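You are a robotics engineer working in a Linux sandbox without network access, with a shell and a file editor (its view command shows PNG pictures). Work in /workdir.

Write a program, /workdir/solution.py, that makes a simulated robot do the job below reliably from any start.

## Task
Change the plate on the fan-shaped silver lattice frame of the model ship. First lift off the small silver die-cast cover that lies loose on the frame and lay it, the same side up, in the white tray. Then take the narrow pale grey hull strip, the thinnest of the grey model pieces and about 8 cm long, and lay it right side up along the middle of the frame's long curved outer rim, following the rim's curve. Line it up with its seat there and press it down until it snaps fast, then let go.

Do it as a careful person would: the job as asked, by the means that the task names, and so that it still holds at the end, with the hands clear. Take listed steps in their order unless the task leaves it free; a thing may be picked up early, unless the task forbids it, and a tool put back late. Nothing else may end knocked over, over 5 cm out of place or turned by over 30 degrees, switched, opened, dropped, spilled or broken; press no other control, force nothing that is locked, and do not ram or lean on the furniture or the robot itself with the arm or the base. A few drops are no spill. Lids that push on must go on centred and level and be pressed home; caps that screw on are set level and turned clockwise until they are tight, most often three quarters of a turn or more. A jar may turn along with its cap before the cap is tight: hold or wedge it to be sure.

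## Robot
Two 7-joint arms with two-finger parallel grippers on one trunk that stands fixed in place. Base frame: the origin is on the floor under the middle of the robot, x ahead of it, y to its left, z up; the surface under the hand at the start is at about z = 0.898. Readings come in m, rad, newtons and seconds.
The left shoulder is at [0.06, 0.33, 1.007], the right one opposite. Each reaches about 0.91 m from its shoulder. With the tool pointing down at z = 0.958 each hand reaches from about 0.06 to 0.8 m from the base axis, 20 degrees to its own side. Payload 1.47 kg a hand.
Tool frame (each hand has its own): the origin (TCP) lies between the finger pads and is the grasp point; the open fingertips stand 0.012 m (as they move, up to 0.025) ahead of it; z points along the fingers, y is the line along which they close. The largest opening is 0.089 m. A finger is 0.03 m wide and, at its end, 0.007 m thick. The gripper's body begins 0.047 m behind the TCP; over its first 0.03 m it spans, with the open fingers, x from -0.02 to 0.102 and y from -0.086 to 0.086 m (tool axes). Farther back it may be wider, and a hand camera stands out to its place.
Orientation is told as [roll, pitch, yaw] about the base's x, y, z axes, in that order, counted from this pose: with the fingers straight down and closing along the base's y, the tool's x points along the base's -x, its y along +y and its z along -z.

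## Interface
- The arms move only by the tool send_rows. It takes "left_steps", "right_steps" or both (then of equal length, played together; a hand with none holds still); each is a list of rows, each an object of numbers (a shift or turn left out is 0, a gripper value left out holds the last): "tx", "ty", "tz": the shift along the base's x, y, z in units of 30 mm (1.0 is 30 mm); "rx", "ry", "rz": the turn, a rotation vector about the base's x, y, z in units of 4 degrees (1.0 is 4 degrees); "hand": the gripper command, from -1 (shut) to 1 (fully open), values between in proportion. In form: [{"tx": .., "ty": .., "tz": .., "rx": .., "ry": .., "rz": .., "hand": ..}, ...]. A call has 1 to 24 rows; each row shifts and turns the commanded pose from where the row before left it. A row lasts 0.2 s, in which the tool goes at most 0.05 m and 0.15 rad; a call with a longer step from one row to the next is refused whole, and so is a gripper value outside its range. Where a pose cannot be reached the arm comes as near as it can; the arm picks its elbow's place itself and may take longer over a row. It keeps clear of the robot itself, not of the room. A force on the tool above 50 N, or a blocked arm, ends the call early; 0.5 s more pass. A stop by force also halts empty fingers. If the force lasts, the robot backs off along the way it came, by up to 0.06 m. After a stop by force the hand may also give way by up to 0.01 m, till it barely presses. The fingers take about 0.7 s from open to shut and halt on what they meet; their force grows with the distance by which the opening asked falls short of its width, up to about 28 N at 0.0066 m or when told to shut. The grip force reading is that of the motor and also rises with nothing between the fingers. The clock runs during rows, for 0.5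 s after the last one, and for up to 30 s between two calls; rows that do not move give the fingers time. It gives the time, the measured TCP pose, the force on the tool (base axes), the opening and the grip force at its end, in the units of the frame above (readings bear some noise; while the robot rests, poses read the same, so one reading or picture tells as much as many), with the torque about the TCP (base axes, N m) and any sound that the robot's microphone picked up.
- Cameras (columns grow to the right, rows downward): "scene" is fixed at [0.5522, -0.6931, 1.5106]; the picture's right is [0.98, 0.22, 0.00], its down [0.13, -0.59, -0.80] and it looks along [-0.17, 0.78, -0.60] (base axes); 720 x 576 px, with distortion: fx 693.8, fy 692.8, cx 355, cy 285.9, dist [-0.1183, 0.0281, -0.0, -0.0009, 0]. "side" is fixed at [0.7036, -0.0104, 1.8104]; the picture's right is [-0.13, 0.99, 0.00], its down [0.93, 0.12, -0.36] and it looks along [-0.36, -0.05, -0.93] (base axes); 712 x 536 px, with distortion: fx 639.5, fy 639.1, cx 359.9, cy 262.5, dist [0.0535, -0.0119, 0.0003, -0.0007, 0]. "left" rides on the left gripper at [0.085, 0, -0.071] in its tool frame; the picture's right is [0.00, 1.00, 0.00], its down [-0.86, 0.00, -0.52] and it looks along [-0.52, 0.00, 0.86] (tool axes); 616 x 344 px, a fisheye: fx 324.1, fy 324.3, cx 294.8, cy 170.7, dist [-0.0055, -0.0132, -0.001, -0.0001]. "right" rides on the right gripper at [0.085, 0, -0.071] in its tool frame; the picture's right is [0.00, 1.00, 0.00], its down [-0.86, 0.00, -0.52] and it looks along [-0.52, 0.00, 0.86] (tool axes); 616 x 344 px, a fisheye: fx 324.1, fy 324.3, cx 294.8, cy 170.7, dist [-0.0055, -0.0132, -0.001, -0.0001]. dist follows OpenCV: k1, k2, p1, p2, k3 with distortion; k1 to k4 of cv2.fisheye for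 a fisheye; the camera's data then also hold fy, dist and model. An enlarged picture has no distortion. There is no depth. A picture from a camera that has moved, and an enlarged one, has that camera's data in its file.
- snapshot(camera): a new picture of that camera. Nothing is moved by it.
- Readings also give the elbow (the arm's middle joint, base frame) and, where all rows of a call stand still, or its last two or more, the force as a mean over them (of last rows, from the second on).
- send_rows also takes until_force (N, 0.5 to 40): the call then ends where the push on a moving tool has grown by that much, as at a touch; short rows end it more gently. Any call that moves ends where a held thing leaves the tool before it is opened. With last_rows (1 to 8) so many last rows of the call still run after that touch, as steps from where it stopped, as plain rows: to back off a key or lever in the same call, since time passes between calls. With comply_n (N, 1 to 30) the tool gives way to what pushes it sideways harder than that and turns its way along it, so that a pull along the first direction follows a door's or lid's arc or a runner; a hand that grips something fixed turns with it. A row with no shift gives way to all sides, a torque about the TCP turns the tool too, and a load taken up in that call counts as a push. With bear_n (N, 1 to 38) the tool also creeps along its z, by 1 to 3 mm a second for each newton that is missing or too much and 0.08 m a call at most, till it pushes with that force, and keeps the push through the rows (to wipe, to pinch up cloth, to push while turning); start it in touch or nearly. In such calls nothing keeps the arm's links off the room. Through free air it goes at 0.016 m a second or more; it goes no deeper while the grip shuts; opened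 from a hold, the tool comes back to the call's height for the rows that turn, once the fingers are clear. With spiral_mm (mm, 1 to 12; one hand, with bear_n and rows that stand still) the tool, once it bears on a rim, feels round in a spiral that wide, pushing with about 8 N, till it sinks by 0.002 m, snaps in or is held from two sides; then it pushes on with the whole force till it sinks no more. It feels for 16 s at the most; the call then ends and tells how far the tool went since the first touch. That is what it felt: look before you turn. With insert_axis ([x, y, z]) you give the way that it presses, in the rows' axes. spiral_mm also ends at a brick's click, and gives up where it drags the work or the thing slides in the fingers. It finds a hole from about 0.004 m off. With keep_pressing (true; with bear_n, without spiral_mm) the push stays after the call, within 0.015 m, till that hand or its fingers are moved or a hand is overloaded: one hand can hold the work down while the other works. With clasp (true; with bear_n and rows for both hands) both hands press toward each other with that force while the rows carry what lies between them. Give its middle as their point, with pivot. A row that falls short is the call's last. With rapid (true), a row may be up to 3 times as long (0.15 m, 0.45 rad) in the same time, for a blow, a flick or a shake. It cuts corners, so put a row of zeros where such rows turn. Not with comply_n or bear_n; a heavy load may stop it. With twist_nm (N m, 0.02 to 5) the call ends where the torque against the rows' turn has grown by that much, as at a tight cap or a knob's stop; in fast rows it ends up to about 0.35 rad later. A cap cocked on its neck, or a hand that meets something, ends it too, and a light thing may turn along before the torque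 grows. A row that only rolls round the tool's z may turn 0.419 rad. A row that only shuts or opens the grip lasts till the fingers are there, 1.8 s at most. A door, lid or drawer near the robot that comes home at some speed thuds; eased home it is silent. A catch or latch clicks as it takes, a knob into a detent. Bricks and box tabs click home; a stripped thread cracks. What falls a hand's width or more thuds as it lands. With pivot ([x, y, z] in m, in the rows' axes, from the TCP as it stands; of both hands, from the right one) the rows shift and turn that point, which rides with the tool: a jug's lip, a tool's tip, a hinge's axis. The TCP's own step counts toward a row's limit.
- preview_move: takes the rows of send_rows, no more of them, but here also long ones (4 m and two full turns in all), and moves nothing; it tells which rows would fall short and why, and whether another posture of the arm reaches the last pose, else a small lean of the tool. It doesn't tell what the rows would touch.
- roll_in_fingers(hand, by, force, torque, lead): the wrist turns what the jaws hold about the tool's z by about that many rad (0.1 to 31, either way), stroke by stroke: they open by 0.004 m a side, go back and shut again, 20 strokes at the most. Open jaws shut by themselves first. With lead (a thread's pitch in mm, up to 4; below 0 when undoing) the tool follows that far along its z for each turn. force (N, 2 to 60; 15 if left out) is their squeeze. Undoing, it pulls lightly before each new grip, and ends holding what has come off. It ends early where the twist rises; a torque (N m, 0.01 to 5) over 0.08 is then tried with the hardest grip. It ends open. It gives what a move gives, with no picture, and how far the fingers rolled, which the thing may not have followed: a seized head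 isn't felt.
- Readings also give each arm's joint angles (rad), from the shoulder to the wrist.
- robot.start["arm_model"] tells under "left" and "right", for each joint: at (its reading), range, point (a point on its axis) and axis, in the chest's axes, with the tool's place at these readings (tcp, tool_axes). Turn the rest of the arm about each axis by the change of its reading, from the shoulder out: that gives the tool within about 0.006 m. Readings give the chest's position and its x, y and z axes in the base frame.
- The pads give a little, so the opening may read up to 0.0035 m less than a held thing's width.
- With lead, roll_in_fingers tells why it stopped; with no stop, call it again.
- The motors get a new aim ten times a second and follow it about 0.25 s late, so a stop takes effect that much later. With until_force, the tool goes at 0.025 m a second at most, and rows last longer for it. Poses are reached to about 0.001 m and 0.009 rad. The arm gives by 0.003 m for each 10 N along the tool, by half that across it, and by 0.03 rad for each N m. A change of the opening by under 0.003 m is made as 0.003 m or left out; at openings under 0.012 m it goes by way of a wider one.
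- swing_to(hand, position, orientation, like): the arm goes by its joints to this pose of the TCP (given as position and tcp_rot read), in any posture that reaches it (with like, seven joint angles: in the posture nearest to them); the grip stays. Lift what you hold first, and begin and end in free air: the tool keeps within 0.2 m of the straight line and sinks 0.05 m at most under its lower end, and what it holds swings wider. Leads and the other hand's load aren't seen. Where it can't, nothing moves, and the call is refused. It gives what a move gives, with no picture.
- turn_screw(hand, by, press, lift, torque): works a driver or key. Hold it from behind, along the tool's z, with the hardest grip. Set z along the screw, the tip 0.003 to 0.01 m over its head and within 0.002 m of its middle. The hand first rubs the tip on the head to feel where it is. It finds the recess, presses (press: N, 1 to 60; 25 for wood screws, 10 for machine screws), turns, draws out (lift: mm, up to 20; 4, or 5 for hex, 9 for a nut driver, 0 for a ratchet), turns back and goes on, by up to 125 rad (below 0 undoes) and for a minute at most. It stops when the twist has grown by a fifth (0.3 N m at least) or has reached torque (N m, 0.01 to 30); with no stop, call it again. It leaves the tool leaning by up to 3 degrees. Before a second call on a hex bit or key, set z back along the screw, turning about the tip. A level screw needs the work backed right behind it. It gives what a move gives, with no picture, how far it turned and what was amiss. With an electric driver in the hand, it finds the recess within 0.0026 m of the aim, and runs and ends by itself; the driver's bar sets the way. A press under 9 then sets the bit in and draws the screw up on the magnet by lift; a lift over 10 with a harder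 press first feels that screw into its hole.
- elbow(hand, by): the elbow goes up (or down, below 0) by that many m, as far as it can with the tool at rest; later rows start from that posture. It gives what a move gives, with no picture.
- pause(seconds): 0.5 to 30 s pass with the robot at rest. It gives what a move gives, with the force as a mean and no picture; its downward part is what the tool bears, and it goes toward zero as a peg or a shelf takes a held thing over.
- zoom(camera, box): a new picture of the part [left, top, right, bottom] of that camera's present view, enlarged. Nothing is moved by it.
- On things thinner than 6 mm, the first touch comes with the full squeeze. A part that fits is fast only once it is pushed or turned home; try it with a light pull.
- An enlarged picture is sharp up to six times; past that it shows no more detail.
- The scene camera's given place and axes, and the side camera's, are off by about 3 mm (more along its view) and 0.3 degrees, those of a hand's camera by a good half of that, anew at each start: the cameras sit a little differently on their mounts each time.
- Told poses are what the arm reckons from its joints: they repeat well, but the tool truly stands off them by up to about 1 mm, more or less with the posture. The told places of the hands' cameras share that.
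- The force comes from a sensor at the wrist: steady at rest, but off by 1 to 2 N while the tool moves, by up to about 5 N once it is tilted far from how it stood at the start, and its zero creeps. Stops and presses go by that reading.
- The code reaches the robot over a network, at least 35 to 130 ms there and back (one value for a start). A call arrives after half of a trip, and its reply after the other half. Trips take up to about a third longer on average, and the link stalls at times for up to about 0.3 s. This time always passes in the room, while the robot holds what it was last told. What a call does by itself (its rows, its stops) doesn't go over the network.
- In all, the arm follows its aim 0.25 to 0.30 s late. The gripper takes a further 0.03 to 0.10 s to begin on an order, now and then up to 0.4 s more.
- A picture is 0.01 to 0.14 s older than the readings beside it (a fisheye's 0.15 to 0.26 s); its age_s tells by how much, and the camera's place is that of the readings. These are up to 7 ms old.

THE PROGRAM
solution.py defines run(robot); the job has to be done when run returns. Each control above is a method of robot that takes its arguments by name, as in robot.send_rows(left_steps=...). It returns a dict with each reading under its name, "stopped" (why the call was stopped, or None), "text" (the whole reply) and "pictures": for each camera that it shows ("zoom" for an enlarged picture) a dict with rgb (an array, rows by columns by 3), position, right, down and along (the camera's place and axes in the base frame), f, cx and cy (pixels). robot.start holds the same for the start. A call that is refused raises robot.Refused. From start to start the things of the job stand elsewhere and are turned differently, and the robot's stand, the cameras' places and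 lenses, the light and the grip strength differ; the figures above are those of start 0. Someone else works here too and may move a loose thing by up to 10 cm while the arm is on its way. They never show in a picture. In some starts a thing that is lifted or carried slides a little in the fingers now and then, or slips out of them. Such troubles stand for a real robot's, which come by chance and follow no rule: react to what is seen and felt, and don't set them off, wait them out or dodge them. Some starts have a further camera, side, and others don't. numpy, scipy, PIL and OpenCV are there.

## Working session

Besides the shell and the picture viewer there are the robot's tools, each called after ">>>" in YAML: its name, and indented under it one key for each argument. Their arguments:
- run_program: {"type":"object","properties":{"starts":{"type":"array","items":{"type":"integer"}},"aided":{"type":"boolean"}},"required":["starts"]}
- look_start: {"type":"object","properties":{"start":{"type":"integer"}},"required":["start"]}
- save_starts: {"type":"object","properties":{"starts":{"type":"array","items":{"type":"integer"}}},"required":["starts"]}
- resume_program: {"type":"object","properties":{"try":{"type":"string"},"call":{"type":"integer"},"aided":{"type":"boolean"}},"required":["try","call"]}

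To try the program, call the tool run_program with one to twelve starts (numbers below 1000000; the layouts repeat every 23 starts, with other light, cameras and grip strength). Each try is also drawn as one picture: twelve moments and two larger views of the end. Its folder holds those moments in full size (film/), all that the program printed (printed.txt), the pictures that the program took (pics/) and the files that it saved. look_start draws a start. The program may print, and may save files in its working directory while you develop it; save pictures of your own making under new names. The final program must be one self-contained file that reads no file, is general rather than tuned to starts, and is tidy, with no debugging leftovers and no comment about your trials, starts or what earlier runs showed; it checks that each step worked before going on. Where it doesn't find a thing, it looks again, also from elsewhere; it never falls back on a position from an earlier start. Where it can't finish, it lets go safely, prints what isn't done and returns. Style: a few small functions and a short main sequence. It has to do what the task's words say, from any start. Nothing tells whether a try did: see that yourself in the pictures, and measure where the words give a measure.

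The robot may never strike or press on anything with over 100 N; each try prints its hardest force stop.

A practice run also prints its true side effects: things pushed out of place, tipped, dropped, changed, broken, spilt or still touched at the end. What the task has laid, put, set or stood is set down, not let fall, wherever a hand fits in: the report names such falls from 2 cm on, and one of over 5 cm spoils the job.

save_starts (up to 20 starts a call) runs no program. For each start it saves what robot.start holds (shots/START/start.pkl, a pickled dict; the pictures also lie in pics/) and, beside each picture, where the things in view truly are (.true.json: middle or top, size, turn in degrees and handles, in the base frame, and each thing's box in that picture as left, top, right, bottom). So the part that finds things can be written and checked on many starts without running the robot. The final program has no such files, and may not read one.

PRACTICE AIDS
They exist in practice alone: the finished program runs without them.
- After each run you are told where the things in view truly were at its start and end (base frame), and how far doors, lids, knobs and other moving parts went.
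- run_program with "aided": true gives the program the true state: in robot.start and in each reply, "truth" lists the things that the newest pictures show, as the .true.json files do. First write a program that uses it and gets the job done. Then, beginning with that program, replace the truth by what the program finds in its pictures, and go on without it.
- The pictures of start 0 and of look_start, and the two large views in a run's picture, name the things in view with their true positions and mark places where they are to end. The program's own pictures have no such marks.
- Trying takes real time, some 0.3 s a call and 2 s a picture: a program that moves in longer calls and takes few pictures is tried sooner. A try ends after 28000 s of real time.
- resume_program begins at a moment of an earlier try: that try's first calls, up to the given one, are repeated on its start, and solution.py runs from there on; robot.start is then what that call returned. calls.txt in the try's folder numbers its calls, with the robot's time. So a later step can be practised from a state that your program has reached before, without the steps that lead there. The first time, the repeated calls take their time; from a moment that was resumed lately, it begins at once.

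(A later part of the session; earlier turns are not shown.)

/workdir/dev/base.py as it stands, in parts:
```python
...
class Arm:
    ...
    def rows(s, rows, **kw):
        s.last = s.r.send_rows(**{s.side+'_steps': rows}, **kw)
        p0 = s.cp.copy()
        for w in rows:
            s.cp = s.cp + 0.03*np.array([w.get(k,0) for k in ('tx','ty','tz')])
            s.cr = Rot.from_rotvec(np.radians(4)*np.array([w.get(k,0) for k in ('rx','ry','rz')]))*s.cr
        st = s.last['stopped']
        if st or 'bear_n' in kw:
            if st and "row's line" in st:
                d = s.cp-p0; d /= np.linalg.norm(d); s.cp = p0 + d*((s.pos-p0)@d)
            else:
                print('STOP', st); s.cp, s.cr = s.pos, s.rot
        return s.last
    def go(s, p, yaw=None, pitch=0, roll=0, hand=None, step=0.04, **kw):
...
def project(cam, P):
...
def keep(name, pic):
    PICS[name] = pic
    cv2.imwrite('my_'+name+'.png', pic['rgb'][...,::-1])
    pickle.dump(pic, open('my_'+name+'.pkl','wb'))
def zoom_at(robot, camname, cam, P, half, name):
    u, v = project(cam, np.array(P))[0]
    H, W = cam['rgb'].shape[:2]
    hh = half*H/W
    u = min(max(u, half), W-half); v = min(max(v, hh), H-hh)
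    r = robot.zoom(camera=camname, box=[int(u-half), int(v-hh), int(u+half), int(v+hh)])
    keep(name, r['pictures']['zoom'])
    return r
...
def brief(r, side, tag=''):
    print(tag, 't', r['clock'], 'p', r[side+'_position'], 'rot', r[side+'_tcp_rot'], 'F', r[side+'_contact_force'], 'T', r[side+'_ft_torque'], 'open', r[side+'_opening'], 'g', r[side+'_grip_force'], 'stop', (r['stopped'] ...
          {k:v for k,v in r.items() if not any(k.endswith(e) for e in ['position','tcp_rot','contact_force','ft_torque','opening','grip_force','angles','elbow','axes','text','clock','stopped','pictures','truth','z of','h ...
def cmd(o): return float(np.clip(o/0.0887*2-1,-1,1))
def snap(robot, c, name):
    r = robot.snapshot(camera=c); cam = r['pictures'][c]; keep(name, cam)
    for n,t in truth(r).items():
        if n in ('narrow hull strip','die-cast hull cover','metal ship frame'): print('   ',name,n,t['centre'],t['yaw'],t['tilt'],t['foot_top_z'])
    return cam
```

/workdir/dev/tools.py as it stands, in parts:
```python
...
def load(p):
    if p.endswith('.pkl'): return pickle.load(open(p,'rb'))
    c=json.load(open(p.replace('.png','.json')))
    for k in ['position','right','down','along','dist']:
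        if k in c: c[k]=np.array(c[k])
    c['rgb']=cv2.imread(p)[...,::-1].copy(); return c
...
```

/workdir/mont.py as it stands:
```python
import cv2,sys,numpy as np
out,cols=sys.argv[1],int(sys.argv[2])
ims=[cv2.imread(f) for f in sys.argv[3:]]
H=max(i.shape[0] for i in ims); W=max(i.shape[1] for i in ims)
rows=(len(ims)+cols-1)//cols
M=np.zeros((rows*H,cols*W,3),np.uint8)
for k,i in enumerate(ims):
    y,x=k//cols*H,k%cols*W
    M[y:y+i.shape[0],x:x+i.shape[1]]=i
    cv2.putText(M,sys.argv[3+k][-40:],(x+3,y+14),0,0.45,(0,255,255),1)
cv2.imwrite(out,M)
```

>>> resume_program:
  try: "runs/004_start0"
  call: 10
  aided: true

```text
start 0: the program ran to its end; ended at 36 s after 27 calls; force stops 0; side effects: none; picture: runs/009_start0/film.png
truly, at the start (base frame, m): die-cast hull cover middle [0.451, -0.101, 0.912], turned -90.0 degrees; parts tray top [0.62, -0.05, 0.903], turned -90.0 degrees; metal ship frame middle [0.42, -0.1, 0.903], turned -90.0 degrees; narrow hull strip middle [0.349, 0.148, 0.899], turned -90.0 degrees; port frame screw middle [0.339, -0.056, 0.913], turned to -0.0 degrees (shut 0.0, open 3240.0); starboard frame screw middle [0.339, -0.144, 0.913], turned to -0.0 degrees (shut 0.0, open 3240.0); tweezers middle [0.596, 0.08, 0.905], turned -21.0 degrees; tweezers leg middle [0.591, 0.088, 0.905], turned to -0.0 degrees (shut 0.0, open 5.0); phone middle [0.595, 0.243, 0.906], turned -96.0 degrees; remote number 9 key middle [0.651, 0.16, 0.917], slid to -0.0 (shut 0.0, open 0.001); remote number 8 key middle [0.654, 0.17, 0.917], slid to -0.0 (shut 0.0, open 0.001); strip of black tape middle [0.549, -0.211, 0.9], turned -90.0 degrees; remote number 6 key middle [0.661, 0.157, 0.917], slid to -0.0 (shut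 0.0, open 0.001); remote number 7 key middle [0.657, 0.181, 0.917], slid to -0.0 (shut 0.0, open 0.001); measuring cup middle [0.664, 0.11, 0.916], turned -90.0 degrees; remote number 5 key middle [0.664, 0.167, 0.917], slid to -0.0 (shut 0.0, open 0.001)
truly, at the end (base frame, m): die-cast hull cover middle [0.452, -0.102, 0.912], turned -90.0 degrees; parts tray top [0.62, -0.05, 0.903], turned -90.0 degrees; metal ship frame middle [0.421, -0.101, 0.903], turned -90.0 degrees; narrow hull strip middle [0.507, -0.102, 0.91], turned -90.0 degrees; strip of black tape middle [0.549, -0.211, 0.9], turned -90.0 degrees; parts tray middle [0.62, -0.05, 0.91], turned -90.0 degrees; nipper handle middle [0.611, -0.227, 0.904], turned to -0.0 degrees (shut 0.0, open 16.0); starboard frame screw middle [0.34, -0.144, 0.913], turned to 0.0 degrees (shut 0.0, open 3240.0); port frame screw middle [0.341, -0.056, 0.913], turned to 0.0 degrees (shut 0.0, open 3240.0); sprue nippers middle [0.657, -0.23, 0.904], turned -106.0 degrees; tweezers middle [0.596, 0.08, 0.905], turned -21.0 degrees; tweezers leg middle [0.591, 0.088, 0.905], turned to -0.0 degrees (shut 0.0, open 5.0); large deck panel middle [0.715, -0.184, 0.905], turned -18.0 degrees; computer mouse middle [0.611, -0.337, 0.918], turned -78.0 degrees; small screw middle [0.771, -0.12, 0.906], turned 17.0 degrees; measuring cup middle [0.664, 0.11, 0.916], turned -90.0 degrees
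truly, parts that move: port frame screw turns from 0 (shut) to 3240 (open) degrees: -0 at the start, -0 to -0 on the way, 0 at the end; starboard frame screw turns from 0 (shut) to 3240 (open) degrees: -0 at the start, -0 to -0 on the way, 0 at the end; tweezers leg turns from 0 (shut) to 5 (open) degrees: -0 at the start, -0 to -0 on the way, -0 at the end; remote number 9 key slides from 0 (shut) to 1 (open) mm: -0 at the start, -0 to -0 on the way, -0 at the end; remote number 8 key slides from 0 (shut) to 1 (open) mm: -0 at the start, -0 to -0 on the way, -0 at the end; remote number 6 key slides from 0 (shut) to 1 (open) mm: -0 at the start, -0 to -0 on the way, -0 at the end; remote number 7 key slides from 0 (shut) to 1 (open) mm: -0 at the start, -0 to -0 on the way, -0 at the end; remote number 5 key slides from 0 (shut) to 1 (open) mm: -0 at the start, -0 to -0 on the way, -0 at the end
0, 0.1, 0.0] T [-0.02, 0.0, 0.01] open 0.0095 g 18.5 stop  {}
 t 20.6 p [0.5067, -0.1026, 0.94] rot [-0.002, 0.0, 1.588] F [0.4, 0.1, 0.0] T [-0.02, 0.05, 0.01] open 0.0095 g 19.0 stop  {}
touch t 22.5 p [0.5066, -0.1029, 0.9359] rot [-0.002, 0.0, 1.588] F [0.1, 0.2, 0.1] T [0.0, 0.06, 0.01] open 0.0095 g 19.2 stop stopped in row 7 (left hand): the force on the tool changed by as much {}
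    b die-cast hull cover [0.451, -0.101, 0.912] -90.0 0 [0.907, 0.918]
    b metal ship frame [0.42, -0.1, 0.903] -90.0 0 [0.898, 0.909]
    b narrow hull strip [0.507, -0.102, 0.912] -90.0 0 [0.91, 0.913]
press t 23.7 p [0.5066, -0.1027, 0.9342] rot [-0.002, 0.0, 1.588] F [0.1, 0.2, 0.7] T [0.0, 0.08, 0.01] open 0.0095 g 19.0 stop  {}
press t 24.6 p [0.5066, -0.1028, 0.9341] rot [-0.003, 0.0, 1.588] F [-0.5, 0.6, 2.9] T [0.04, 0.06, 0.02] open 0.0095 g 18.6 stop  {}
press t 25.5 p [0.5066, -0.1028, 0.9341] rot [-0.003, 0.0, 1.588] F [-1.6, 1.7, 5.9] T [0.1, 0.09, 0.03] open 0.0095 g 19.3 stop  {}
press t 26.4 p [0.5066, -0.1028, 0.9341] rot [-0.005, 0.0, 1.588] F [-2.7, 2.9, 8.6] T [0.12, 0.15, 0.05] open 0.0095 g 18.5 stop  {}
press t 27.2 p [0.5066, -0.1028, 0.9341] rot [-0.005, 0.0, 1.588] F [-3.6, 3.9, 11.2] T [0.18, 0.17, 0.04] open 0.0095 g 18.6 stop  {}
press t 28.1 p [0.5066, -0.1028, 0.9341] rot [-0.005, 0.0, 1.588] F [-4.9, 5.0, 14.0] T [0.21, 0.16, 0.04] open 0.0095 g 19.1 stop  {}
press t 29.0 p [0.5066, -0.1028, 0.934] rot [-0.007, 0.002, 1.588] F [-6.0, 6.2, 16.6] T [0.22, 0.21, 0.04] open 0.0095 g 19.6 stop  {}
press t 29.9 p [0.5067, -0.1029, 0.9339] rot [-0.007, 0.004, 1.588] F [-7.2, 7.3, 19.3] T [0.23, 0.23, 0.03] open 0.0095 g 19.0 stop  {}
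press t 31.2 p [0.5071, -0.1036, 0.9323] rot [-0.005, 0.005, 1.581] F [-6.4, 5.6, 19.8] T [0.26, 0.28, 0.04] open 0.0095 g 16.0 stop  {}
press t 32.1 p [0.5072, -0.1037, 0.9323] rot [-0.005, 0.005, 1.583] F [-6.5, 5.8, 21.6] T [0.32, 0.37, 0.03] open 0.0095 g 15.9 stop  {}
    c die-cast hull cover [0.452, -0.102, 0.912] -90.0 0 [0.907, 0.918]
    c metal ship frame [0.421, -0.101, 0.903] -90.0 0 [0.897, 0.909]
    c narrow hull strip [0.507, -0.103, 0.909] -91.0 7 [0.907, 0.912]
open t 34.4 p [0.5076, -0.1041, 0.9325] rot [0.0, 0.002, 1.581] F [0.0, 0.2, 1.4] T [0.04, 0.04, -0.01] open 0.0196 g 0.0 stop  {}
    d die-cast hull cover [0.452, -0.102, 0.912] -90.0 0 [0.907, 0.918]
    d metal ship frame [0.421, -0.101, 0.903] -90.0 0 [0.898, 0.909]
    d narrow hull strip [0.507, -0.102, 0.91] -90.0 0 [0.908, 0.911]
```

```bash
cd /workdir; cat runs/009_start0/calls.txt | sed -n 11,24p | tr '\n' ';'; cat > dev/e5.py <<'E'
def run(robot):
    L, R = Arm(robot,'left'), Arm(robot,'right')
    brief(L.last,'left')
    tip = L.pos-[0,0,0.025]
    r = L.rows([{}]*2, bear_n=12, spiral_mm=2); brief(r,'left')
    cam = snap(robot,'left','c'); zoom_at(robot,'left',cam,tip,100,'cz')
    L.go(L.pos+[0,0,0.0])
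    brief(L.rows([{'hand':cmd(0.02)}]),'left','open')
    L.go(L.cp+[0,0,0.012])
    cam = snap(robot,'left','d'); zoom_at(robot,'left',cam,tip,100,'dz')
    L.rows([{'hand':-1}])
    L.go(L.cp+[0.0015,0.0035,0])
    brief(L.rows([{'tz':-0.001/0.03}]*14, until_force=3),'left','touch')
    for f in [10,20,30,38]:
        brief(L.rows([{}]*8, bear_n=f),'left','bear')
    L.go(L.cp+[0,0,0.03],hand=0)
    cam = snap(robot,'left','e'); zoom_at(robot,'left',cam,tip,100,'ez')
    cam = snap(robot,'scene','s'); zoom_at(robot,'scene',cam,tip-[0,0,0.005],60,'sz2')
E
sed -i "s/                print('STOP', st); s.cp/                s.cp/" dev/base.py
cat dev/base.py dev/e5.py > solution.py
```

```text
11 13.8 s send_rows;12 15.2 s send_rows;13 16.9 s send_rows;14 17.9 s send_rows;15 18.8 s send_rows;16 19.7 s send_rows;17 20.6 s send_rows;18 22.5 s send_rows;19 22.7 s snapshot;20 22.8 s zoom;21 23.7 s send_rows;22 24.6 s send_rows;23 25.5 s send_rows;24 26.4 s send_rows;
```

>>> resume_program:
  try: "runs/009_start0"
  call: 21
  aided: true

```text
start 0: the program ran to its end; ended at 49 s after 20 calls; force stops 0; side effects: none; picture: runs/010_start0/film.png
truly, at the start (base frame, m): die-cast hull cover middle [0.451, -0.101, 0.912], turned -90.0 degrees; parts tray top [0.62, -0.05, 0.903], turned -90.0 degrees; metal ship frame middle [0.42, -0.1, 0.903], turned -90.0 degrees; narrow hull strip middle [0.349, 0.148, 0.899], turned -90.0 degrees; port frame screw middle [0.339, -0.056, 0.913], turned to -0.0 degrees (shut 0.0, open 3240.0); starboard frame screw middle [0.339, -0.144, 0.913], turned to -0.0 degrees (shut 0.0, open 3240.0); tweezers middle [0.596, 0.08, 0.905], turned -21.0 degrees; tweezers leg middle [0.591, 0.088, 0.905],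 turned to -0.0 degrees (shut 0.0, open 5.0); phone middle [0.595, 0.243, 0.906], turned -96.0 degrees; remote number 9 key middle [0.651, 0.16, 0.917], slid to -0.0 (shut 0.0, open 0.001); remote number 8 key middle [0.654, 0.17, 0.917], slid to -0.0 (shut 0.0, open 0.001); strip of black tape middle [0.549, -0.211, 0.9], turned -90.0 degrees; remote number 6 key middle [0.661, 0.157, 0.917], slid to -0.0 (shut 0.0, open 0.001); remote number 7 key middle [0.657, 0.181, 0.917], slid to -0.0 (shut 0.0, open 0.001); measuring cup middle [0.664, 0.11, 0.916], turned -90.0 degrees; remote number 5 key middle [0.664, 0.167, 0.917], slid to -0.0 (shut 0.0, open 0.001)
truly, at the end (base frame, m): die-cast hull cover middle [0.453, -0.103, 0.912], turned -91.0 degrees; parts tray top [0.62, -0.05, 0.903], turned -90.0 degrees; metal ship frame middle [0.422, -0.101, 0.903], turned -91.0 degrees; narrow hull strip middle [0.508, -0.105, 0.909], turned -91.0 degrees; strip of black tape middle [0.549, -0.211, 0.9], turned -90.0 degrees; parts tray middle [0.62, -0.05, 0.91], turned -90.0 degrees; nipper handle middle [0.611, -0.227, 0.904], turned to -0.0 degrees (shut 0.0, open 16.0); port frame screw middle [0.343, -0.056, 0.913], turned to 0.0 degrees (shut 0.0, open 3240.0); starboard frame screw middle [0.341, -0.144, 0.913], turned to 0.0 degrees (shut 0.0, open 3240.0); starboard screw shank middle [0.341, -0.144, 0.911], slid to 0.0 (shut 0.0, open 0.004); tweezers middle [0.596, 0.08, 0.905], turned -21.0 degrees; tweezers leg middle [0.591, 0.088, 0.905], turned to -0.0 degrees (shut 0.0, open 5.0); sprue nippers middle [0.657, -0.23, 0.904], turned -106.0 degrees; large deck panel middle [0.715, -0.184, 0.905], turned -18.0 degrees; computer mouse middle [0.611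, -0.337, 0.918], turned -78.0 degrees; measuring cup middle [0.664, 0.11, 0.916], turned -90.0 degrees
truly, parts that move: port frame screw turns from 0 (shut) to 3240 (open) degrees: -0 at the start, -0 to -0 on the way, 0 at the end; starboard frame screw turns from 0 (shut) to 3240 (open) degrees: -0 at the start, -0 to -0 on the way, 0 at the end; tweezers leg turns from 0 (shut) to 5 (open) degrees: -0 at the start, -0 to -0 on the way, -0 at the end; remote number 9 key slides from 0 (shut) to 1 (open) mm: -0 at the start, -0 to -0 on the way, -0 at the end; remote number 8 key slides from 0 (shut) to 1 (open) mm: -0 at the start, -0 to -0 on the way, -0 at the end; remote number 6 key slides from 0 (shut) to 1 (open) mm: -0 at the start, -0 to -0 on the way, -0 at the end; remote number 7 key slides from 0 (shut) to 1 (open) mm: -0 at the start, -0 to -0 on the way, -0 at the end; remote number 5 key slides from 0 (shut) to 1 (open) mm: -0 at the start, -0 to -0 on the way, -0 at the end
 t 23.7 p [0.5066, -0.1025, 0.9341] rot [-0.002, 0.0, 1.588] F [0.1, 0.2, 0.7] T [0.0, 0.08, 0.01] open 0.0095 g 19.2 stop  {}
 t 29.6 p [0.5059, -0.1025, 0.9325] rot [-0.007, 0.003, 1.587] F [-0.1, 0.4, 1.0] T [-0.02, 0.08, 0.01] open 0.0095 g 18.6 stop stopped in row 2 (left hand): it sank and bears again, or is held from {'the left tool went since the first touch': [-0.0005, 0.0001, -0.0013], 'heard': 'snap'}
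    c die-cast hull cover [0.451, -0.101, 0.912] -90.0 0 [0.907, 0.918]
    c metal ship frame [0.42, -0.1, 0.903] -90.0 0 [0.898, 0.909]
    c narrow hull strip [0.506, -0.102, 0.909] -90.0 0 [0.907, 0.91]
open t 31.8 p [0.5059, -0.1024, 0.9325] rot [-0.007, 0.005, 1.587] F [0.3, 0.1, 0.1] T [-0.01, 0.03, 0.01] open 0.02 g 0.0 stop  {}
    d die-cast hull cover [0.451, -0.101, 0.912] -90.0 0 [0.907, 0.918]
    d metal ship frame [0.42, -0.1, 0.903] -90.0 0 [0.898, 0.909]
    d narrow hull strip [0.506, -0.102, 0.909] -90.0 0 [0.907, 0.91]
touch t 38.2 p [0.5074, -0.0992, 0.9349] rot [-0.007, 0.003, 1.587] F [0.2, 0.0, 0.8] T [0.0, 0.03, 0.01] open 0.0 g 22.7 stop stopped in row 13 (left hand): the force on the tool changed by as muc {}
bear t 40.4 p [0.5076, -0.0991, 0.9348] rot [-0.011, 0.007, 1.587] F [-2.7, 3.4, 10.2] T [0.08, 0.12, 0.01] open 0.0 g 21.9 stop  {}
bear t 42.7 p [0.5084, -0.0995, 0.9348] rot [-0.016, 0.012, 1.587] F [-4.2, 5.4, 19.5] T [0.1, 0.15, 0.0] open 0.0 g 22.0 stop  {}
bear t 45.0 p [0.5095, -0.1006, 0.9346] rot [-0.021, 0.016, 1.586] F [-7.4, 8.1, 29.5] T [0.17, 0.26, -0.02] open 0.0 g 22.0 stop  {}
bear t 47.2 p [0.5099, -0.1008, 0.9346] rot [-0.024, 0.019, 1.586] F [-9.7, 11.5, 38.3] T [0.24, 0.3, -0.03] open 0.0 g 21.8 stop  {}
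    e die-cast hull cover [0.453, -0.103, 0.912] -91.0 0 [0.907, 0.918]
    e metal ship frame [0.422, -0.101, 0.903] -91.0 0 [0.898, 0.909]
    e narrow hull strip [0.508, -0.105, 0.909] -91.0 0 [0.907, 0.91]
    s die-cast hull cover [0.453, -0.103, 0.912] -91.0 0 [0.907, 0.918]
    s metal ship frame [0.422, -0.101, 0.903] -91.0 0 [0.898, 0.909]
    s narrow hull strip [0.508, -0.105, 0.909] -91.0 0 [0.907, 0.91]
```

```bash
cd /workdir; tail -7 runs/010_start0/calls.txt | tr '\n' ';'; cat > dev/e6.py <<'E'
def run(robot):
    L, R = Arm(robot,'left'), Arm(robot,'right')
    rim=np.array([0.508,-0.103,0.909]); fr=np.array([0.422,-0.101,0.907]); cv=np.array([0.453,-0.103,0.915])
    L.go(L.cp+[0,0,0.03],hand=1)
    k=0
    def view(yaw, tgt, back, z, half, pitch=0):
        nonlocal k
        d=np.array([np.cos(yaw),np.sin(yaw),0])
        p=tgt+d*back; p[2]=z
        L.go(p,yaw,pitch=pitch)
        cam = robot.snapshot(camera='left')['pictures']['left']; keep('v%02d'%k,cam)
        zoom_at(robot,'left',cam,tgt,half,'z%02d'%k); k+=1
    for yaw in [0,np.pi/2,np.pi,1.5*np.pi]:
        view(yaw,fr,0.02,1.08,200)
        view(yaw,rim,0.0,0.965,130)
        view(yaw,rim,0.05,0.99,130)
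        view(yaw,cv,0.03,0.99,150)
    L.go([0.42,-0.1,1.05],np.pi)
    view(np.pi/2,rim,0.0,1.0,130,pitch=-0.5)
    view(0,cv,-0.03,1.0,130,pitch=-0.5)
    view(np.pi/2,cv,-0.03,1.0,130,pitch=-0.5)
    view(0,np.array([0.62,-0.05,0.91]),0.0,1.05,150)
    for side,A in (('left',L),('right',R)):
        for x in [0.66,0.68,0.70,0.72]:
            d=(np.array([x,0,0.935])-A.cp)/0.03
            rv=np.degrees((Rot.from_euler('z',np.pi/2 if side=='left' else -np.pi/2)*A.cr.inv()).as_rotvec())/4
            r=robot.preview_move(**{side+'_steps':[dict(zip(['tx','ty','tz','rx','ry','rz'],map(float,np.r_[d,rv])))]})
            print(side,x,r['text'])
E
cat dev/base.py dev/e6.py > solution.py
```

```text
35 45.0 s send_rows;36 47.2 s send_rows;37 48.6 s send_rows;38 48.7 s snapshot;39 48.9 s zoom;40 49.0 s snapshot;41 49.2 s zoom;
```

>>> resume_program:
  try: "runs/010_start0"
  call: 37

```text
start 0: the program ran to its end; ended at 102 s after 70 calls; force stops 0; side effects: none; picture: runs/011_start0/film.png
truly, at the start (base frame, m): die-cast hull cover middle [0.451, -0.101, 0.912], turned -90.0 degrees; parts tray top [0.62, -0.05, 0.903], turned -90.0 degrees; metal ship frame middle [0.42, -0.1, 0.903], turned -90.0 degrees; narrow hull strip middle [0.349, 0.148, 0.899], turned -90.0 degrees; port frame screw middle [0.339, -0.056, 0.913], turned to -0.0 degrees (shut 0.0, open 3240.0); starboard frame screw middle [0.339, -0.144, 0.913], turned to -0.0 degrees (shut 0.0, open 3240.0); tweezers middle [0.596, 0.08, 0.905], turned -21.0 degrees; tweezers leg middle [0.591, 0.088, 0.905], turned to -0.0 degrees (shut 0.0, open 5.0); phone middle [0.595, 0.243, 0.906], turned -96.0 degrees; remote number 9 key middle [0.651, 0.16, 0.917],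 slid to -0.0 (shut 0.0, open 0.001); remote number 8 key middle [0.654, 0.17, 0.917], slid to -0.0 (shut 0.0, open 0.001); strip of black tape middle [0.549, -0.211, 0.9], turned -90.0 degrees; remote number 6 key middle [0.661, 0.157, 0.917], slid to -0.0 (shut 0.0, open 0.001); remote number 7 key middle [0.657, 0.181, 0.917], slid to -0.0 (shut 0.0, open 0.001); measuring cup middle [0.664, 0.11, 0.916], turned -90.0 degrees; remote number 5 key middle [0.664, 0.167, 0.917], slid to -0.0 (shut 0.0, open 0.001)
truly, at the end (base frame, m): die-cast hull cover middle [0.453, -0.103, 0.912], turned -91.0 degrees; parts tray top [0.62, -0.05, 0.903], turned -90.0 degrees; metal ship frame middle [0.422, -0.101, 0.903], turned -91.0 degrees; narrow hull strip middle [0.508, -0.105, 0.909], turned -91.0 degrees; parts tray middle [0.62, -0.05, 0.91], turned -90.0 degrees; strip of black tape middle [0.549, -0.211, 0.9], turned -90.0 degrees; port frame screw middle [0.343, -0.056, 0.913], turned to 0.0 degrees (shut 0.0, open 3240.0); starboard frame screw middle [0.341, -0.144, 0.913], turned to 0.0 degrees (shut 0.0, open 3240.0); nipper handle middle [0.611, -0.227, 0.904], turned to -0.0 degrees (shut 0.0, open 16.0); tweezers middle [0.596, 0.08, 0.905], turned -21.0 degrees; tweezers leg middle [0.591, 0.088, 0.905], turned to -0.0 degrees (shut 0.0, open 5.0); sprue nippers middle [0.657, -0.23, 0.904], turned -106.0 degrees; large deck panel middle [0.715, -0.184, 0.905], turned -18.0 degrees; measuring cup middle [0.664, 0.11, 0.916], turned -90.0 degrees; computer mouse middle [0.611, -0.337, 0.918], turned -78.0 degrees; small screw middle [0.771, -0.12, 0.906], turned 17.0 degrees
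truly, parts that move: port frame screw turns from 0 (shut) to 3240 (open) degrees: -0 at the start, -0 to -0 on the way, 0 at the end; starboard frame screw turns from 0 (shut) to 3240 (open) degrees: -0 at the start, -0 to -0 on the way, 0 at the end; tweezers leg turns from 0 (shut) to 5 (open) degrees: -0 at the start, -0 to -0 on the way, -0 at the end; remote number 9 key slides from 0 (shut) to 1 (open) mm: -0 at the start, -0 to -0 on the way, -0 at the end; remote number 8 key slides from 0 (shut) to 1 (open) mm: -0 at the start, -0 to -0 on the way, -0 at the end; remote number 6 key slides from 0 (shut) to 1 (open) mm: -0 at the start, -0 to -0 on the way, -0 at the end; remote number 7 key slides from 0 (shut) to 1 (open) mm: -0 at the start, -0 to -0 on the way, -0 at the end; remote number 5 key slides from 0 (shut) to 1 (open) mm: -0 at the start, -0 to -0 on the way, -0 at the end
left 0.66 every row is in reach
left 0.68 every row is in reach
left 0.7 every row is in reach
left 0.72 every row is in reach
right 0.66 right hand would fall short: row 1 (row 1: the arm would meet the other arm; short by 0.291 m and 0.89 rad; no clear posture reaches the last pose from here)
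right 0.68 right hand would fall short: row 1 (row 1: the arm would meet the other arm; short by 0.302 m and 0.908 rad; no clear posture reaches the last pose from here; it does with the tool turned by [0.524, 0.0, 0.0] rad about the base axes)
right 0.7 right hand would fall short: row 1 (row 1: the arm would meet the other arm; short by 0.316 m and 0.925 rad; no clear posture reaches the last pose from here)
right 0.72 right hand would fall short: row 1 (row 1: the arm would meet the other arm; short by 0.325 m and 0.925 rad; no clear posture reaches the last pose from here)
```

```bash
cd /workdir/runs/011_start0; python3 ../../mont.py ../../m0.png 4 my_z0[0-7].png my_z1[6-9].png; python3 -c "
import cv2; i=cv2.imread('../../m0.png'); cv2.imwrite('../../m0.png',cv2.resize(i,None,fx=0.8,fy=0.8,interpolation=cv2.INTER_AREA))"
```

```text
(no output)
```

View /workdir/m0.png

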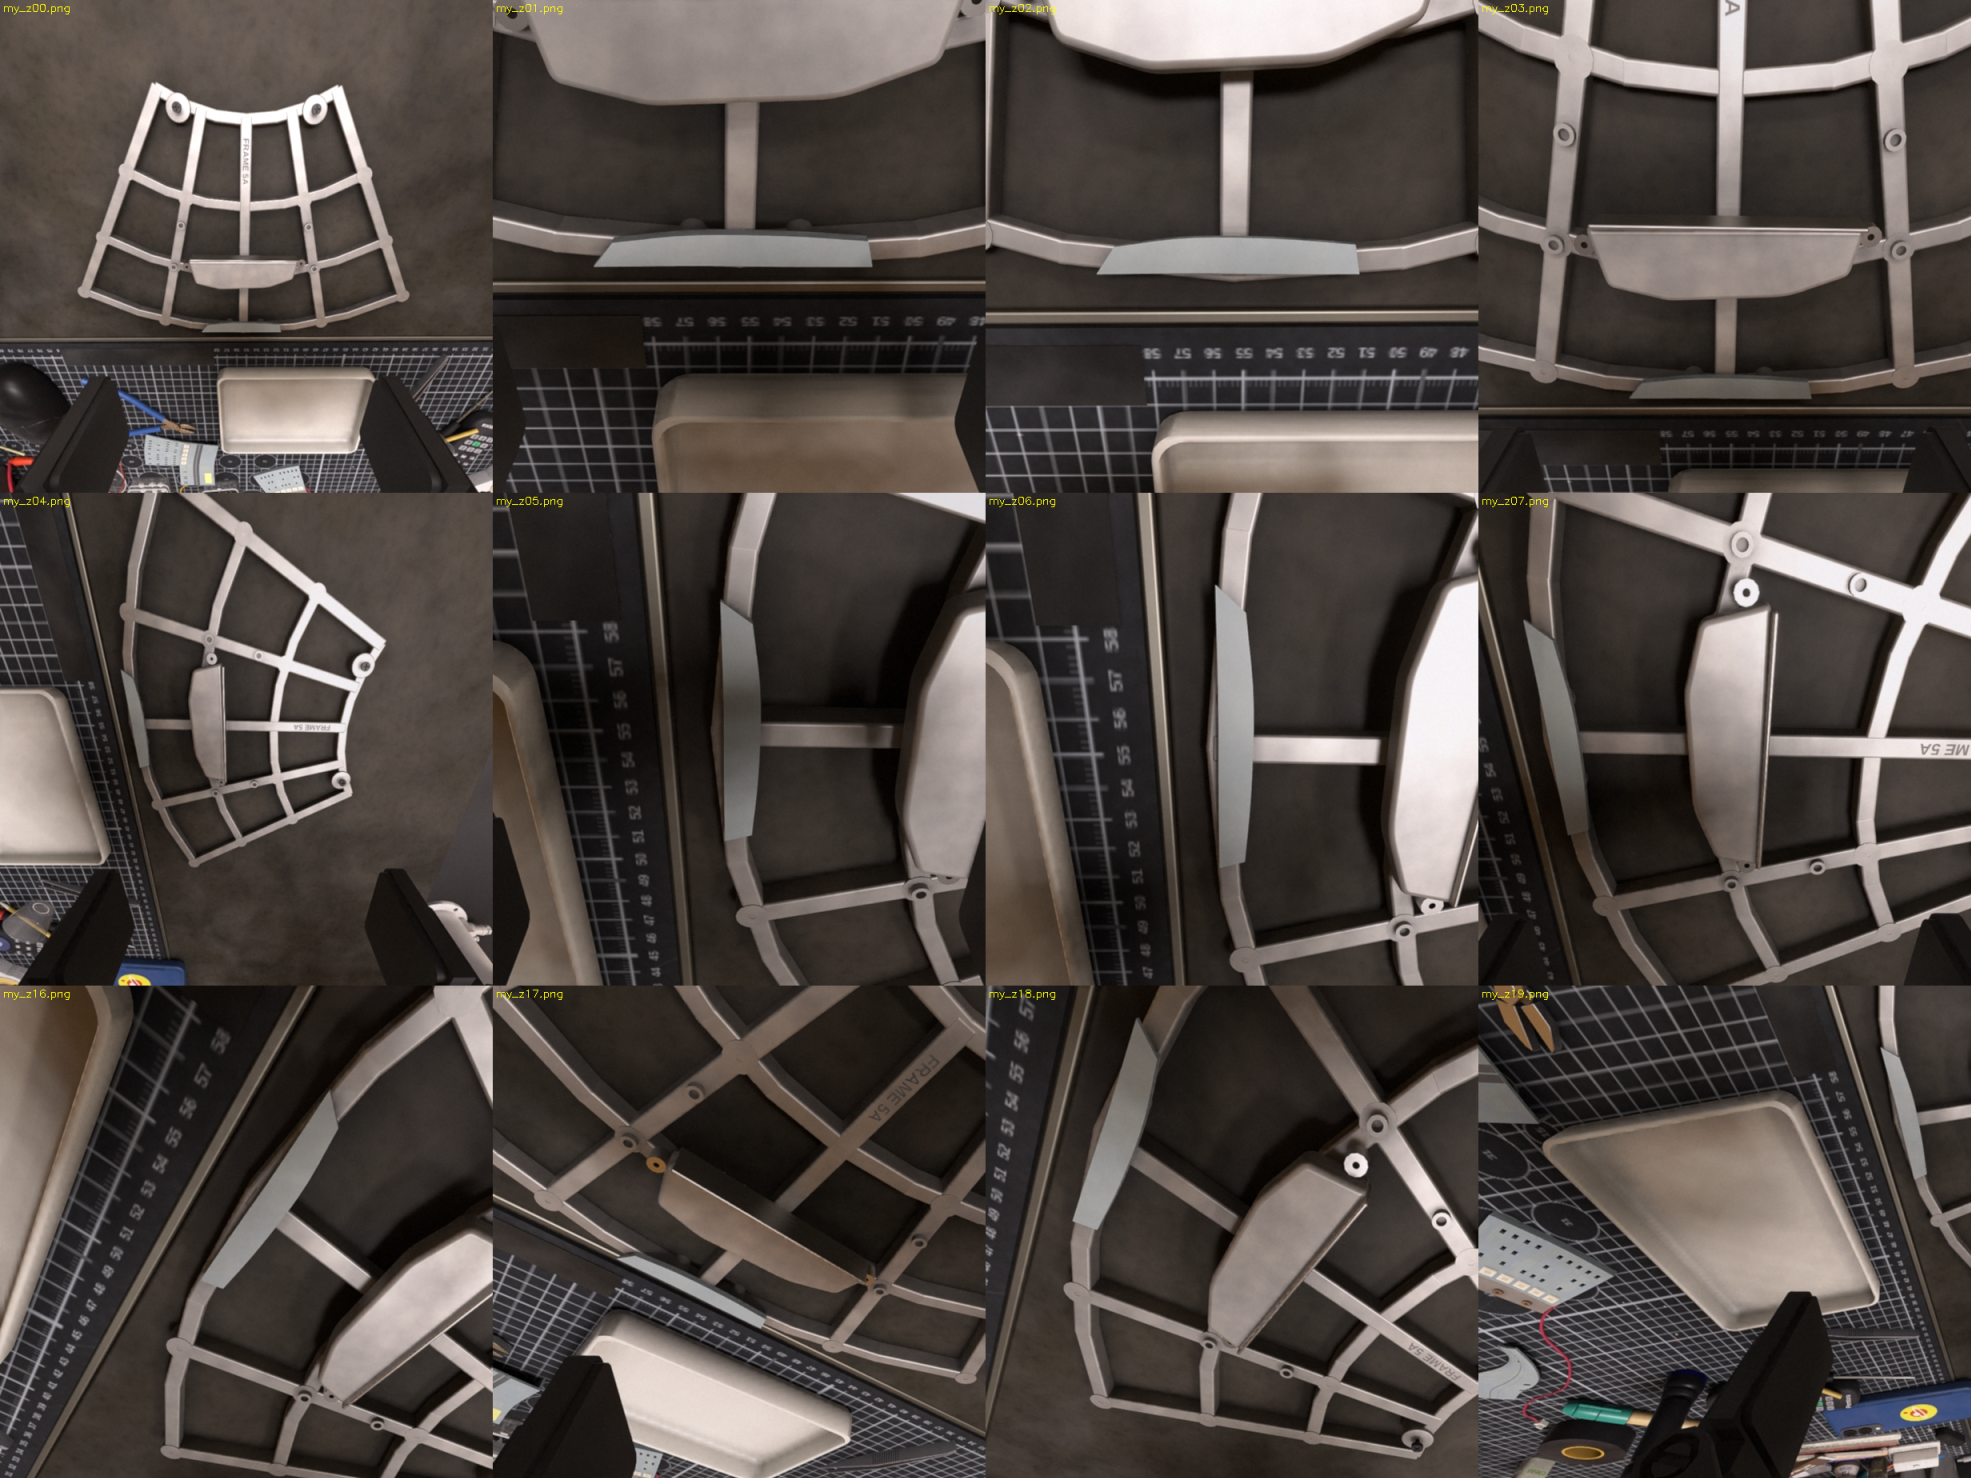

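```bash
cd /workdir; cat > dev/calib.py <<'E'
from tools import *
from scipy.ndimage import gaussian_filter1d, map_coordinates
from scipy.optimize import least_squares
d='/workdir/runs/011_start0/my_'
cams=[load(d+'z%02d.pkl'%k) for k in range(20)]
def seg(a,b,z,step=2.0,trim=0):
    a,b=np.array(a,float),np.array(b,float); L=np.linalg.norm(b-a); t=(b-a)/L
    s=np.arange(trim+step/2,L-trim,step) if step>0 else np.linspace(trim,L-trim,-step)
    return np.c_[a+s[:,None]*t,np.full(len(s),z)], np.tile([t[1],-t[0],0],(len(s),1))
def pol(r,a): return np.array([r*np.cos(np.radians(a)),r*np.sin(np.radians(a))])
def frame_model(q):
    r=q[:4]; ws,wa,za=q[4:7]
    P,N,K=[],[],[]
    for a in (-30,-15,0,15,30):
        for i in range(3):
            p,n=seg(pol(r[i],a),pol(r[i+1],a),0,-14,8)
            for s in (1,-1): P.append(p+s*n*ws/2); N.append(s*n); K+=[0]*len(p)
    for i in range(4):
        for a in range(-30,30,10):
            p,n=seg(pol(r[i],a),pol(r[i],a+10),za,-(6+3*i),1.5)
            for s in (1,-1): P.append(p+s*n*wa/2); N.append(s*n); K+=[1+i]*len(p)
    P=np.vstack(P); P[:,0]-=r[3]
    return P/1000,np.vstack(N),np.array(K)
def gray(c):
    if 'g' not in c: c['g']=c['rgb'].astype(np.float32).mean(2)
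    return c['g']
def measure(c,P,N,reach,sig=0.00012):
    s=np.linspace(-reach,reach,61); ds=s[1]-s[0]
    uv=project(c,P[:,None]+s[None,:,None]*N[:,None])
    prof=map_coordinates(gray(c),[uv[...,1],uv[...,0]],order=1,cval=np.nan)
    g=-gaussian_filter1d(prof,max(1.5,sig/ds),axis=1,order=1)
    ok=np.isfinite(g).all(1); g=np.nan_to_num(g)
    k=np.clip(g.argmax(1),1,59); i=np.arange(len(k))
    a,b,e=g[i,k-1],g[i,k],g[i,k+1]
    off=s[k]+ds*np.clip(0.5*(a-e)/(a-2*b+e-1e-9),-1,1)
    con=np.nan_to_num(prof[i,np.clip(k-8,0,60)]-prof[i,np.clip(k+8,0,60)])
    return off,ok&(con>15)&(k>1)&(k<59)
def jac(c,P,N,up,o):
    ray=P-c['position']; m=N-up*((N*ray).sum(1)/(ray@up))[:,None]
    return np.c_[m,np.cross(P-o,m)]
def fit(c,M,R,t,reaches=(0.005,0.003,0.002,0.0012,0.001),prior=None):
    for reach in reaches:
        P=M[0]@R.T+t; N=M[1]@R.T
        off,ok=measure(c,P,N,reach); J=jac(c,P,N,R[:,2],t)
        x=np.zeros(6)
        for it in range(10):
            w=ok/(1+((off-J@x)/(reach/(3 if it<3 else 7)))**2)
            A=J.T@(J*w[:,None])+np.diag([1e-3]*3+[1e-3]*3)
            x=np.linalg.solve(A,J.T@(w*off))
        t=t+x[:3]; R=Rot.from_rotvec(x[3:]).as_matrix()@R
    return R,t,off-J@x,ok
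if __name__=='__main__':
    q=np.array([115,169.6,224.2,278.8,6.8,5.8,0.0])
    R0_=Rot.from_euler('z',-0.02).as_matrix(); t0=np.array([0.513,-0.103,0.907])
    poses=[(R0_,t0)]*20
    for outer in range(5):
        M=frame_model(q); rows=[]; 
        H=np.zeros((7,7)); b=np.zeros(7)
        for k,c in enumerate(cams[:19]):
            R,t,res,ok=fit(c,M,*poses[k],reaches=(0.005,0.004,0.003,0.002,0.0012,0.001) if outer==0 else (0.0015,0.001))
            poses[k]=(R,t)
            inl=ok&(np.abs(res)<0.0005)
            if outer==4: print(k,np.round(t*1000,2),np.round(Rot.from_matrix(R).as_rotvec()*57.3,2),inl.sum(),ok.sum(),'rms %.3f'%(1000*res[inl].std()))
            P=M[0]@R.T+t; N=M[1]@R.T; J=jac(c,P,N,R[:,2],t)
            D=np.stack([(J[:,:3]*((frame_model(q+np.eye(7)[j]*0.01)[0]-M[0])@R.T/0.01)).sum(1) for j in range(7)],1)
            Ji,Di,ri=J[inl],D[inl],res[inl]
            Dp=Di-Ji@np.linalg.lstsq(Ji,Di,rcond=None)[0]
            H+=Dp.T@Dp; b+=Dp.T@ri
        H[3,3]+=1e3
        q=q+np.linalg.solve(H,b); print(np.round(q,2))
    pickle.dump((q,poses),open('/workdir/dev/cal.pkl','wb'))
    # hand-eye: camera error + common frame pose + scale
    def res(x):
        out=[]
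        for k,c in enumerate(cams[:19]):
            A=np.c_[c['right'],c['down'],c['along']]; R,t=poses[k]
            tc=A.T@(t-c['position'])*(1+x[12]); Rc=A.T@R
            At=A@Rot.from_rotvec(x[3:6]).as_matrix()
            tw=c['position']+A@x[:3]+At@tc; Rw=At@Rc
            out.append(np.r_[(tw-x[6:9])*1000,(Rot.from_matrix(Rw)*Rot.from_rotvec(x[9:12]).inv()).as_rotvec()*100])
        return np.concatenate(out)
    s=least_squares(res,np.r_[np.zeros(6),t0,0,0,0,0],loss='soft_l1',f_scale=0.3)
    print(np.round(s.x,4)); print(np.round(res(s.x).reshape(-1,6),2))
E
cd dev; python3 calib.py
```

```text
[ 1.1469e+02  1.6940e+02  2.2408e+02  2.7880e+02  7.1300e+00  6.1200e+00
 -1.8000e-01]
[114.42 169.23 224.   278.8    7.33   6.38  -0.33]
[114.3  169.09 223.94 278.8    7.4    6.54  -0.38]
[114.3  169.08 223.93 278.8    7.43   6.62  -0.4 ]
0 [ 509.97 -102.64  911.09] [ 0.04  0.25 -0.92] 736 773 rms 0.177
1 [ 511.18 -102.84  911.52] [ 0.05 -0.3  -0.91] 76 85 rms 0.199
2 [ 510.35 -103.11  912.64] [ 0.62 -1.08 -0.84] 87 104 rms 0.174
3 [ 510.7  -103.07  910.72] [ 0.14  0.47 -0.97] 324 364 rms 0.187
4 [ 511.62 -105.96  911.44] [ 0.05  0.03 -1.07] 734 761 rms 0.185
5 [ 512.27 -106.55  913.06] [-0.5   0.07 -1.03] 189 211 rms 0.171
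6 [ 512.21 -105.61  913.1 ] [-1.29 -0.26 -0.89] 139 171 rms 0.090
7 [ 512.07 -105.91  911.37] [-0.04  0.23 -0.91] 404 471 rms 0.177
8 [ 514.31 -104.2   912.09] [ 0.04 -0.07 -1.05] 757 778 rms 0.146
9 [ 514.14 -104.38  911.76] [-0.1  -0.16 -0.86] 188 239 rms 0.155
10 [ 514.71 -104.56  912.3 ] [ 0.44 -0.35 -1.15] 188 240 rms 0.189
11 [ 515.19 -103.78  911.47] [ 0.13 -0.14 -0.93] 539 576 rms 0.183
12 [ 512.84 -101.19  911.22] [ 0.01  0.1  -1.08] 738 758 rms 0.198
13 [ 513.44 -101.99  911.32] [ 0.03  0.12 -1.1 ] 171 193 rms 0.126
14 [ 513.13 -101.93  912.83] [ 1.29 -0.16 -1.06] 144 168 rms 0.106
15 [ 513.27 -101.93  910.59] [ 0.19  0.31 -1.09] 407 470 rms 0.173
16 [ 513.7  -106.56  910.88] [-0.1  -0.04 -0.97] 338 371 rms 0.178
17 [ 509.68 -104.5   910.29] [-0.01  0.3  -0.86] 442 494 rms 0.135
18 [ 513.29 -106.34  910.67] [-0.02  0.03 -1.01] 481 533 rms 0.167
[114.32 169.1  223.95 278.8    7.44   6.64  -0.38]
[-4.000e-04 -4.000e-04  3.500e-03 -3.500e-03 -1.900e-03  2.200e-03
  5.126e-01 -1.038e-01  9.085e-01  1.300e-03  1.000e-03 -2.000e-02
  3.000e-04]
[[-0.27  0.2  -0.16 -0.11 -0.02  0.1 ]
 [ 0.51  0.26  0.08 -0.1  -0.97  0.13]
 [-0.25  0.1   1.02  0.87 -2.34  0.25]
 [ 0.12 -0.05 -0.63  0.08  0.37  0.02]
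 [-0.2  -0.08 -0.11  0.32 -0.09 -0.16]
 [ 0.38 -0.83  1.59 -0.65 -0.02 -0.08]
 [ 0.2   0.17  1.47 -2.04 -0.58  0.16]
 [ 0.15 -0.27 -0.16  0.15  0.26  0.13]
 [-0.55  0.06  0.17 -0.01  0.14 -0.13]
 [-0.35  0.1   0.28 -0.25 -0.02  0.2 ]
 [ 0.15 -0.21  0.62  0.68 -0.36 -0.3 ]
 [ 0.65  0.48 -0.33  0.14  0.    0.09]
 [-0.39  0.06 -0.38 -0.46  0.13 -0.18]
 [ 0.16 -0.1  -0.14 -0.42  0.16 -0.2 ]
 [-0.02 -0.1   1.19  1.76 -0.35 -0.14]
 [ 0.07 -0.27 -1.   -0.15  0.5  -0.19]
 [ 0.03 -0.02 -0.01 -0.02  0.08  0.05]
 [-0.05  0.06 -0.14  0.12  0.14  0.24]
 [-0.26  0.06 -0.28  0.12  0.22 -0.02]]
```

```bash
cd /workdir/dev; cat > ../t.py <<'E'
import sys; sys.path.insert(0,'dev')
from calib import *
q,poses=pickle.load(open('dev/cal.pkl','rb'))
M=frame_model(q); ims=[]
for k in (6,7):
    c=cams[k]; R,t=poses[k]
    im=cv2.resize(c['rgb'][...,::-1],None,fx=1.6,fy=1.6,interpolation=cv2.INTER_CUBIC)
    P=M[0]@R.T+t; N=M[1]@R.T
    off,ok=measure(c,P,N,0.001)
    for p,o,u in zip((project(c,P)+0.5)*1.6-0.5,ok,(project(c,P+off[:,None]*N)+0.5)*1.6-0.5):
        if np.abs(p).max()<3000:
            cv2.circle(im,tuple((p*16).astype(int)),16,(0,0,255),-1,cv2.LINE_AA,4)
            if o: cv2.circle(im,tuple((u*16).astype(int)),16,(0,255,0),-1,cv2.LINE_AA,4)
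    ims.append(im)
cv2.imwrite('m0.png',np.hstack(ims))
E
cd ..; python3 t.py
```

```text
(no output)
```

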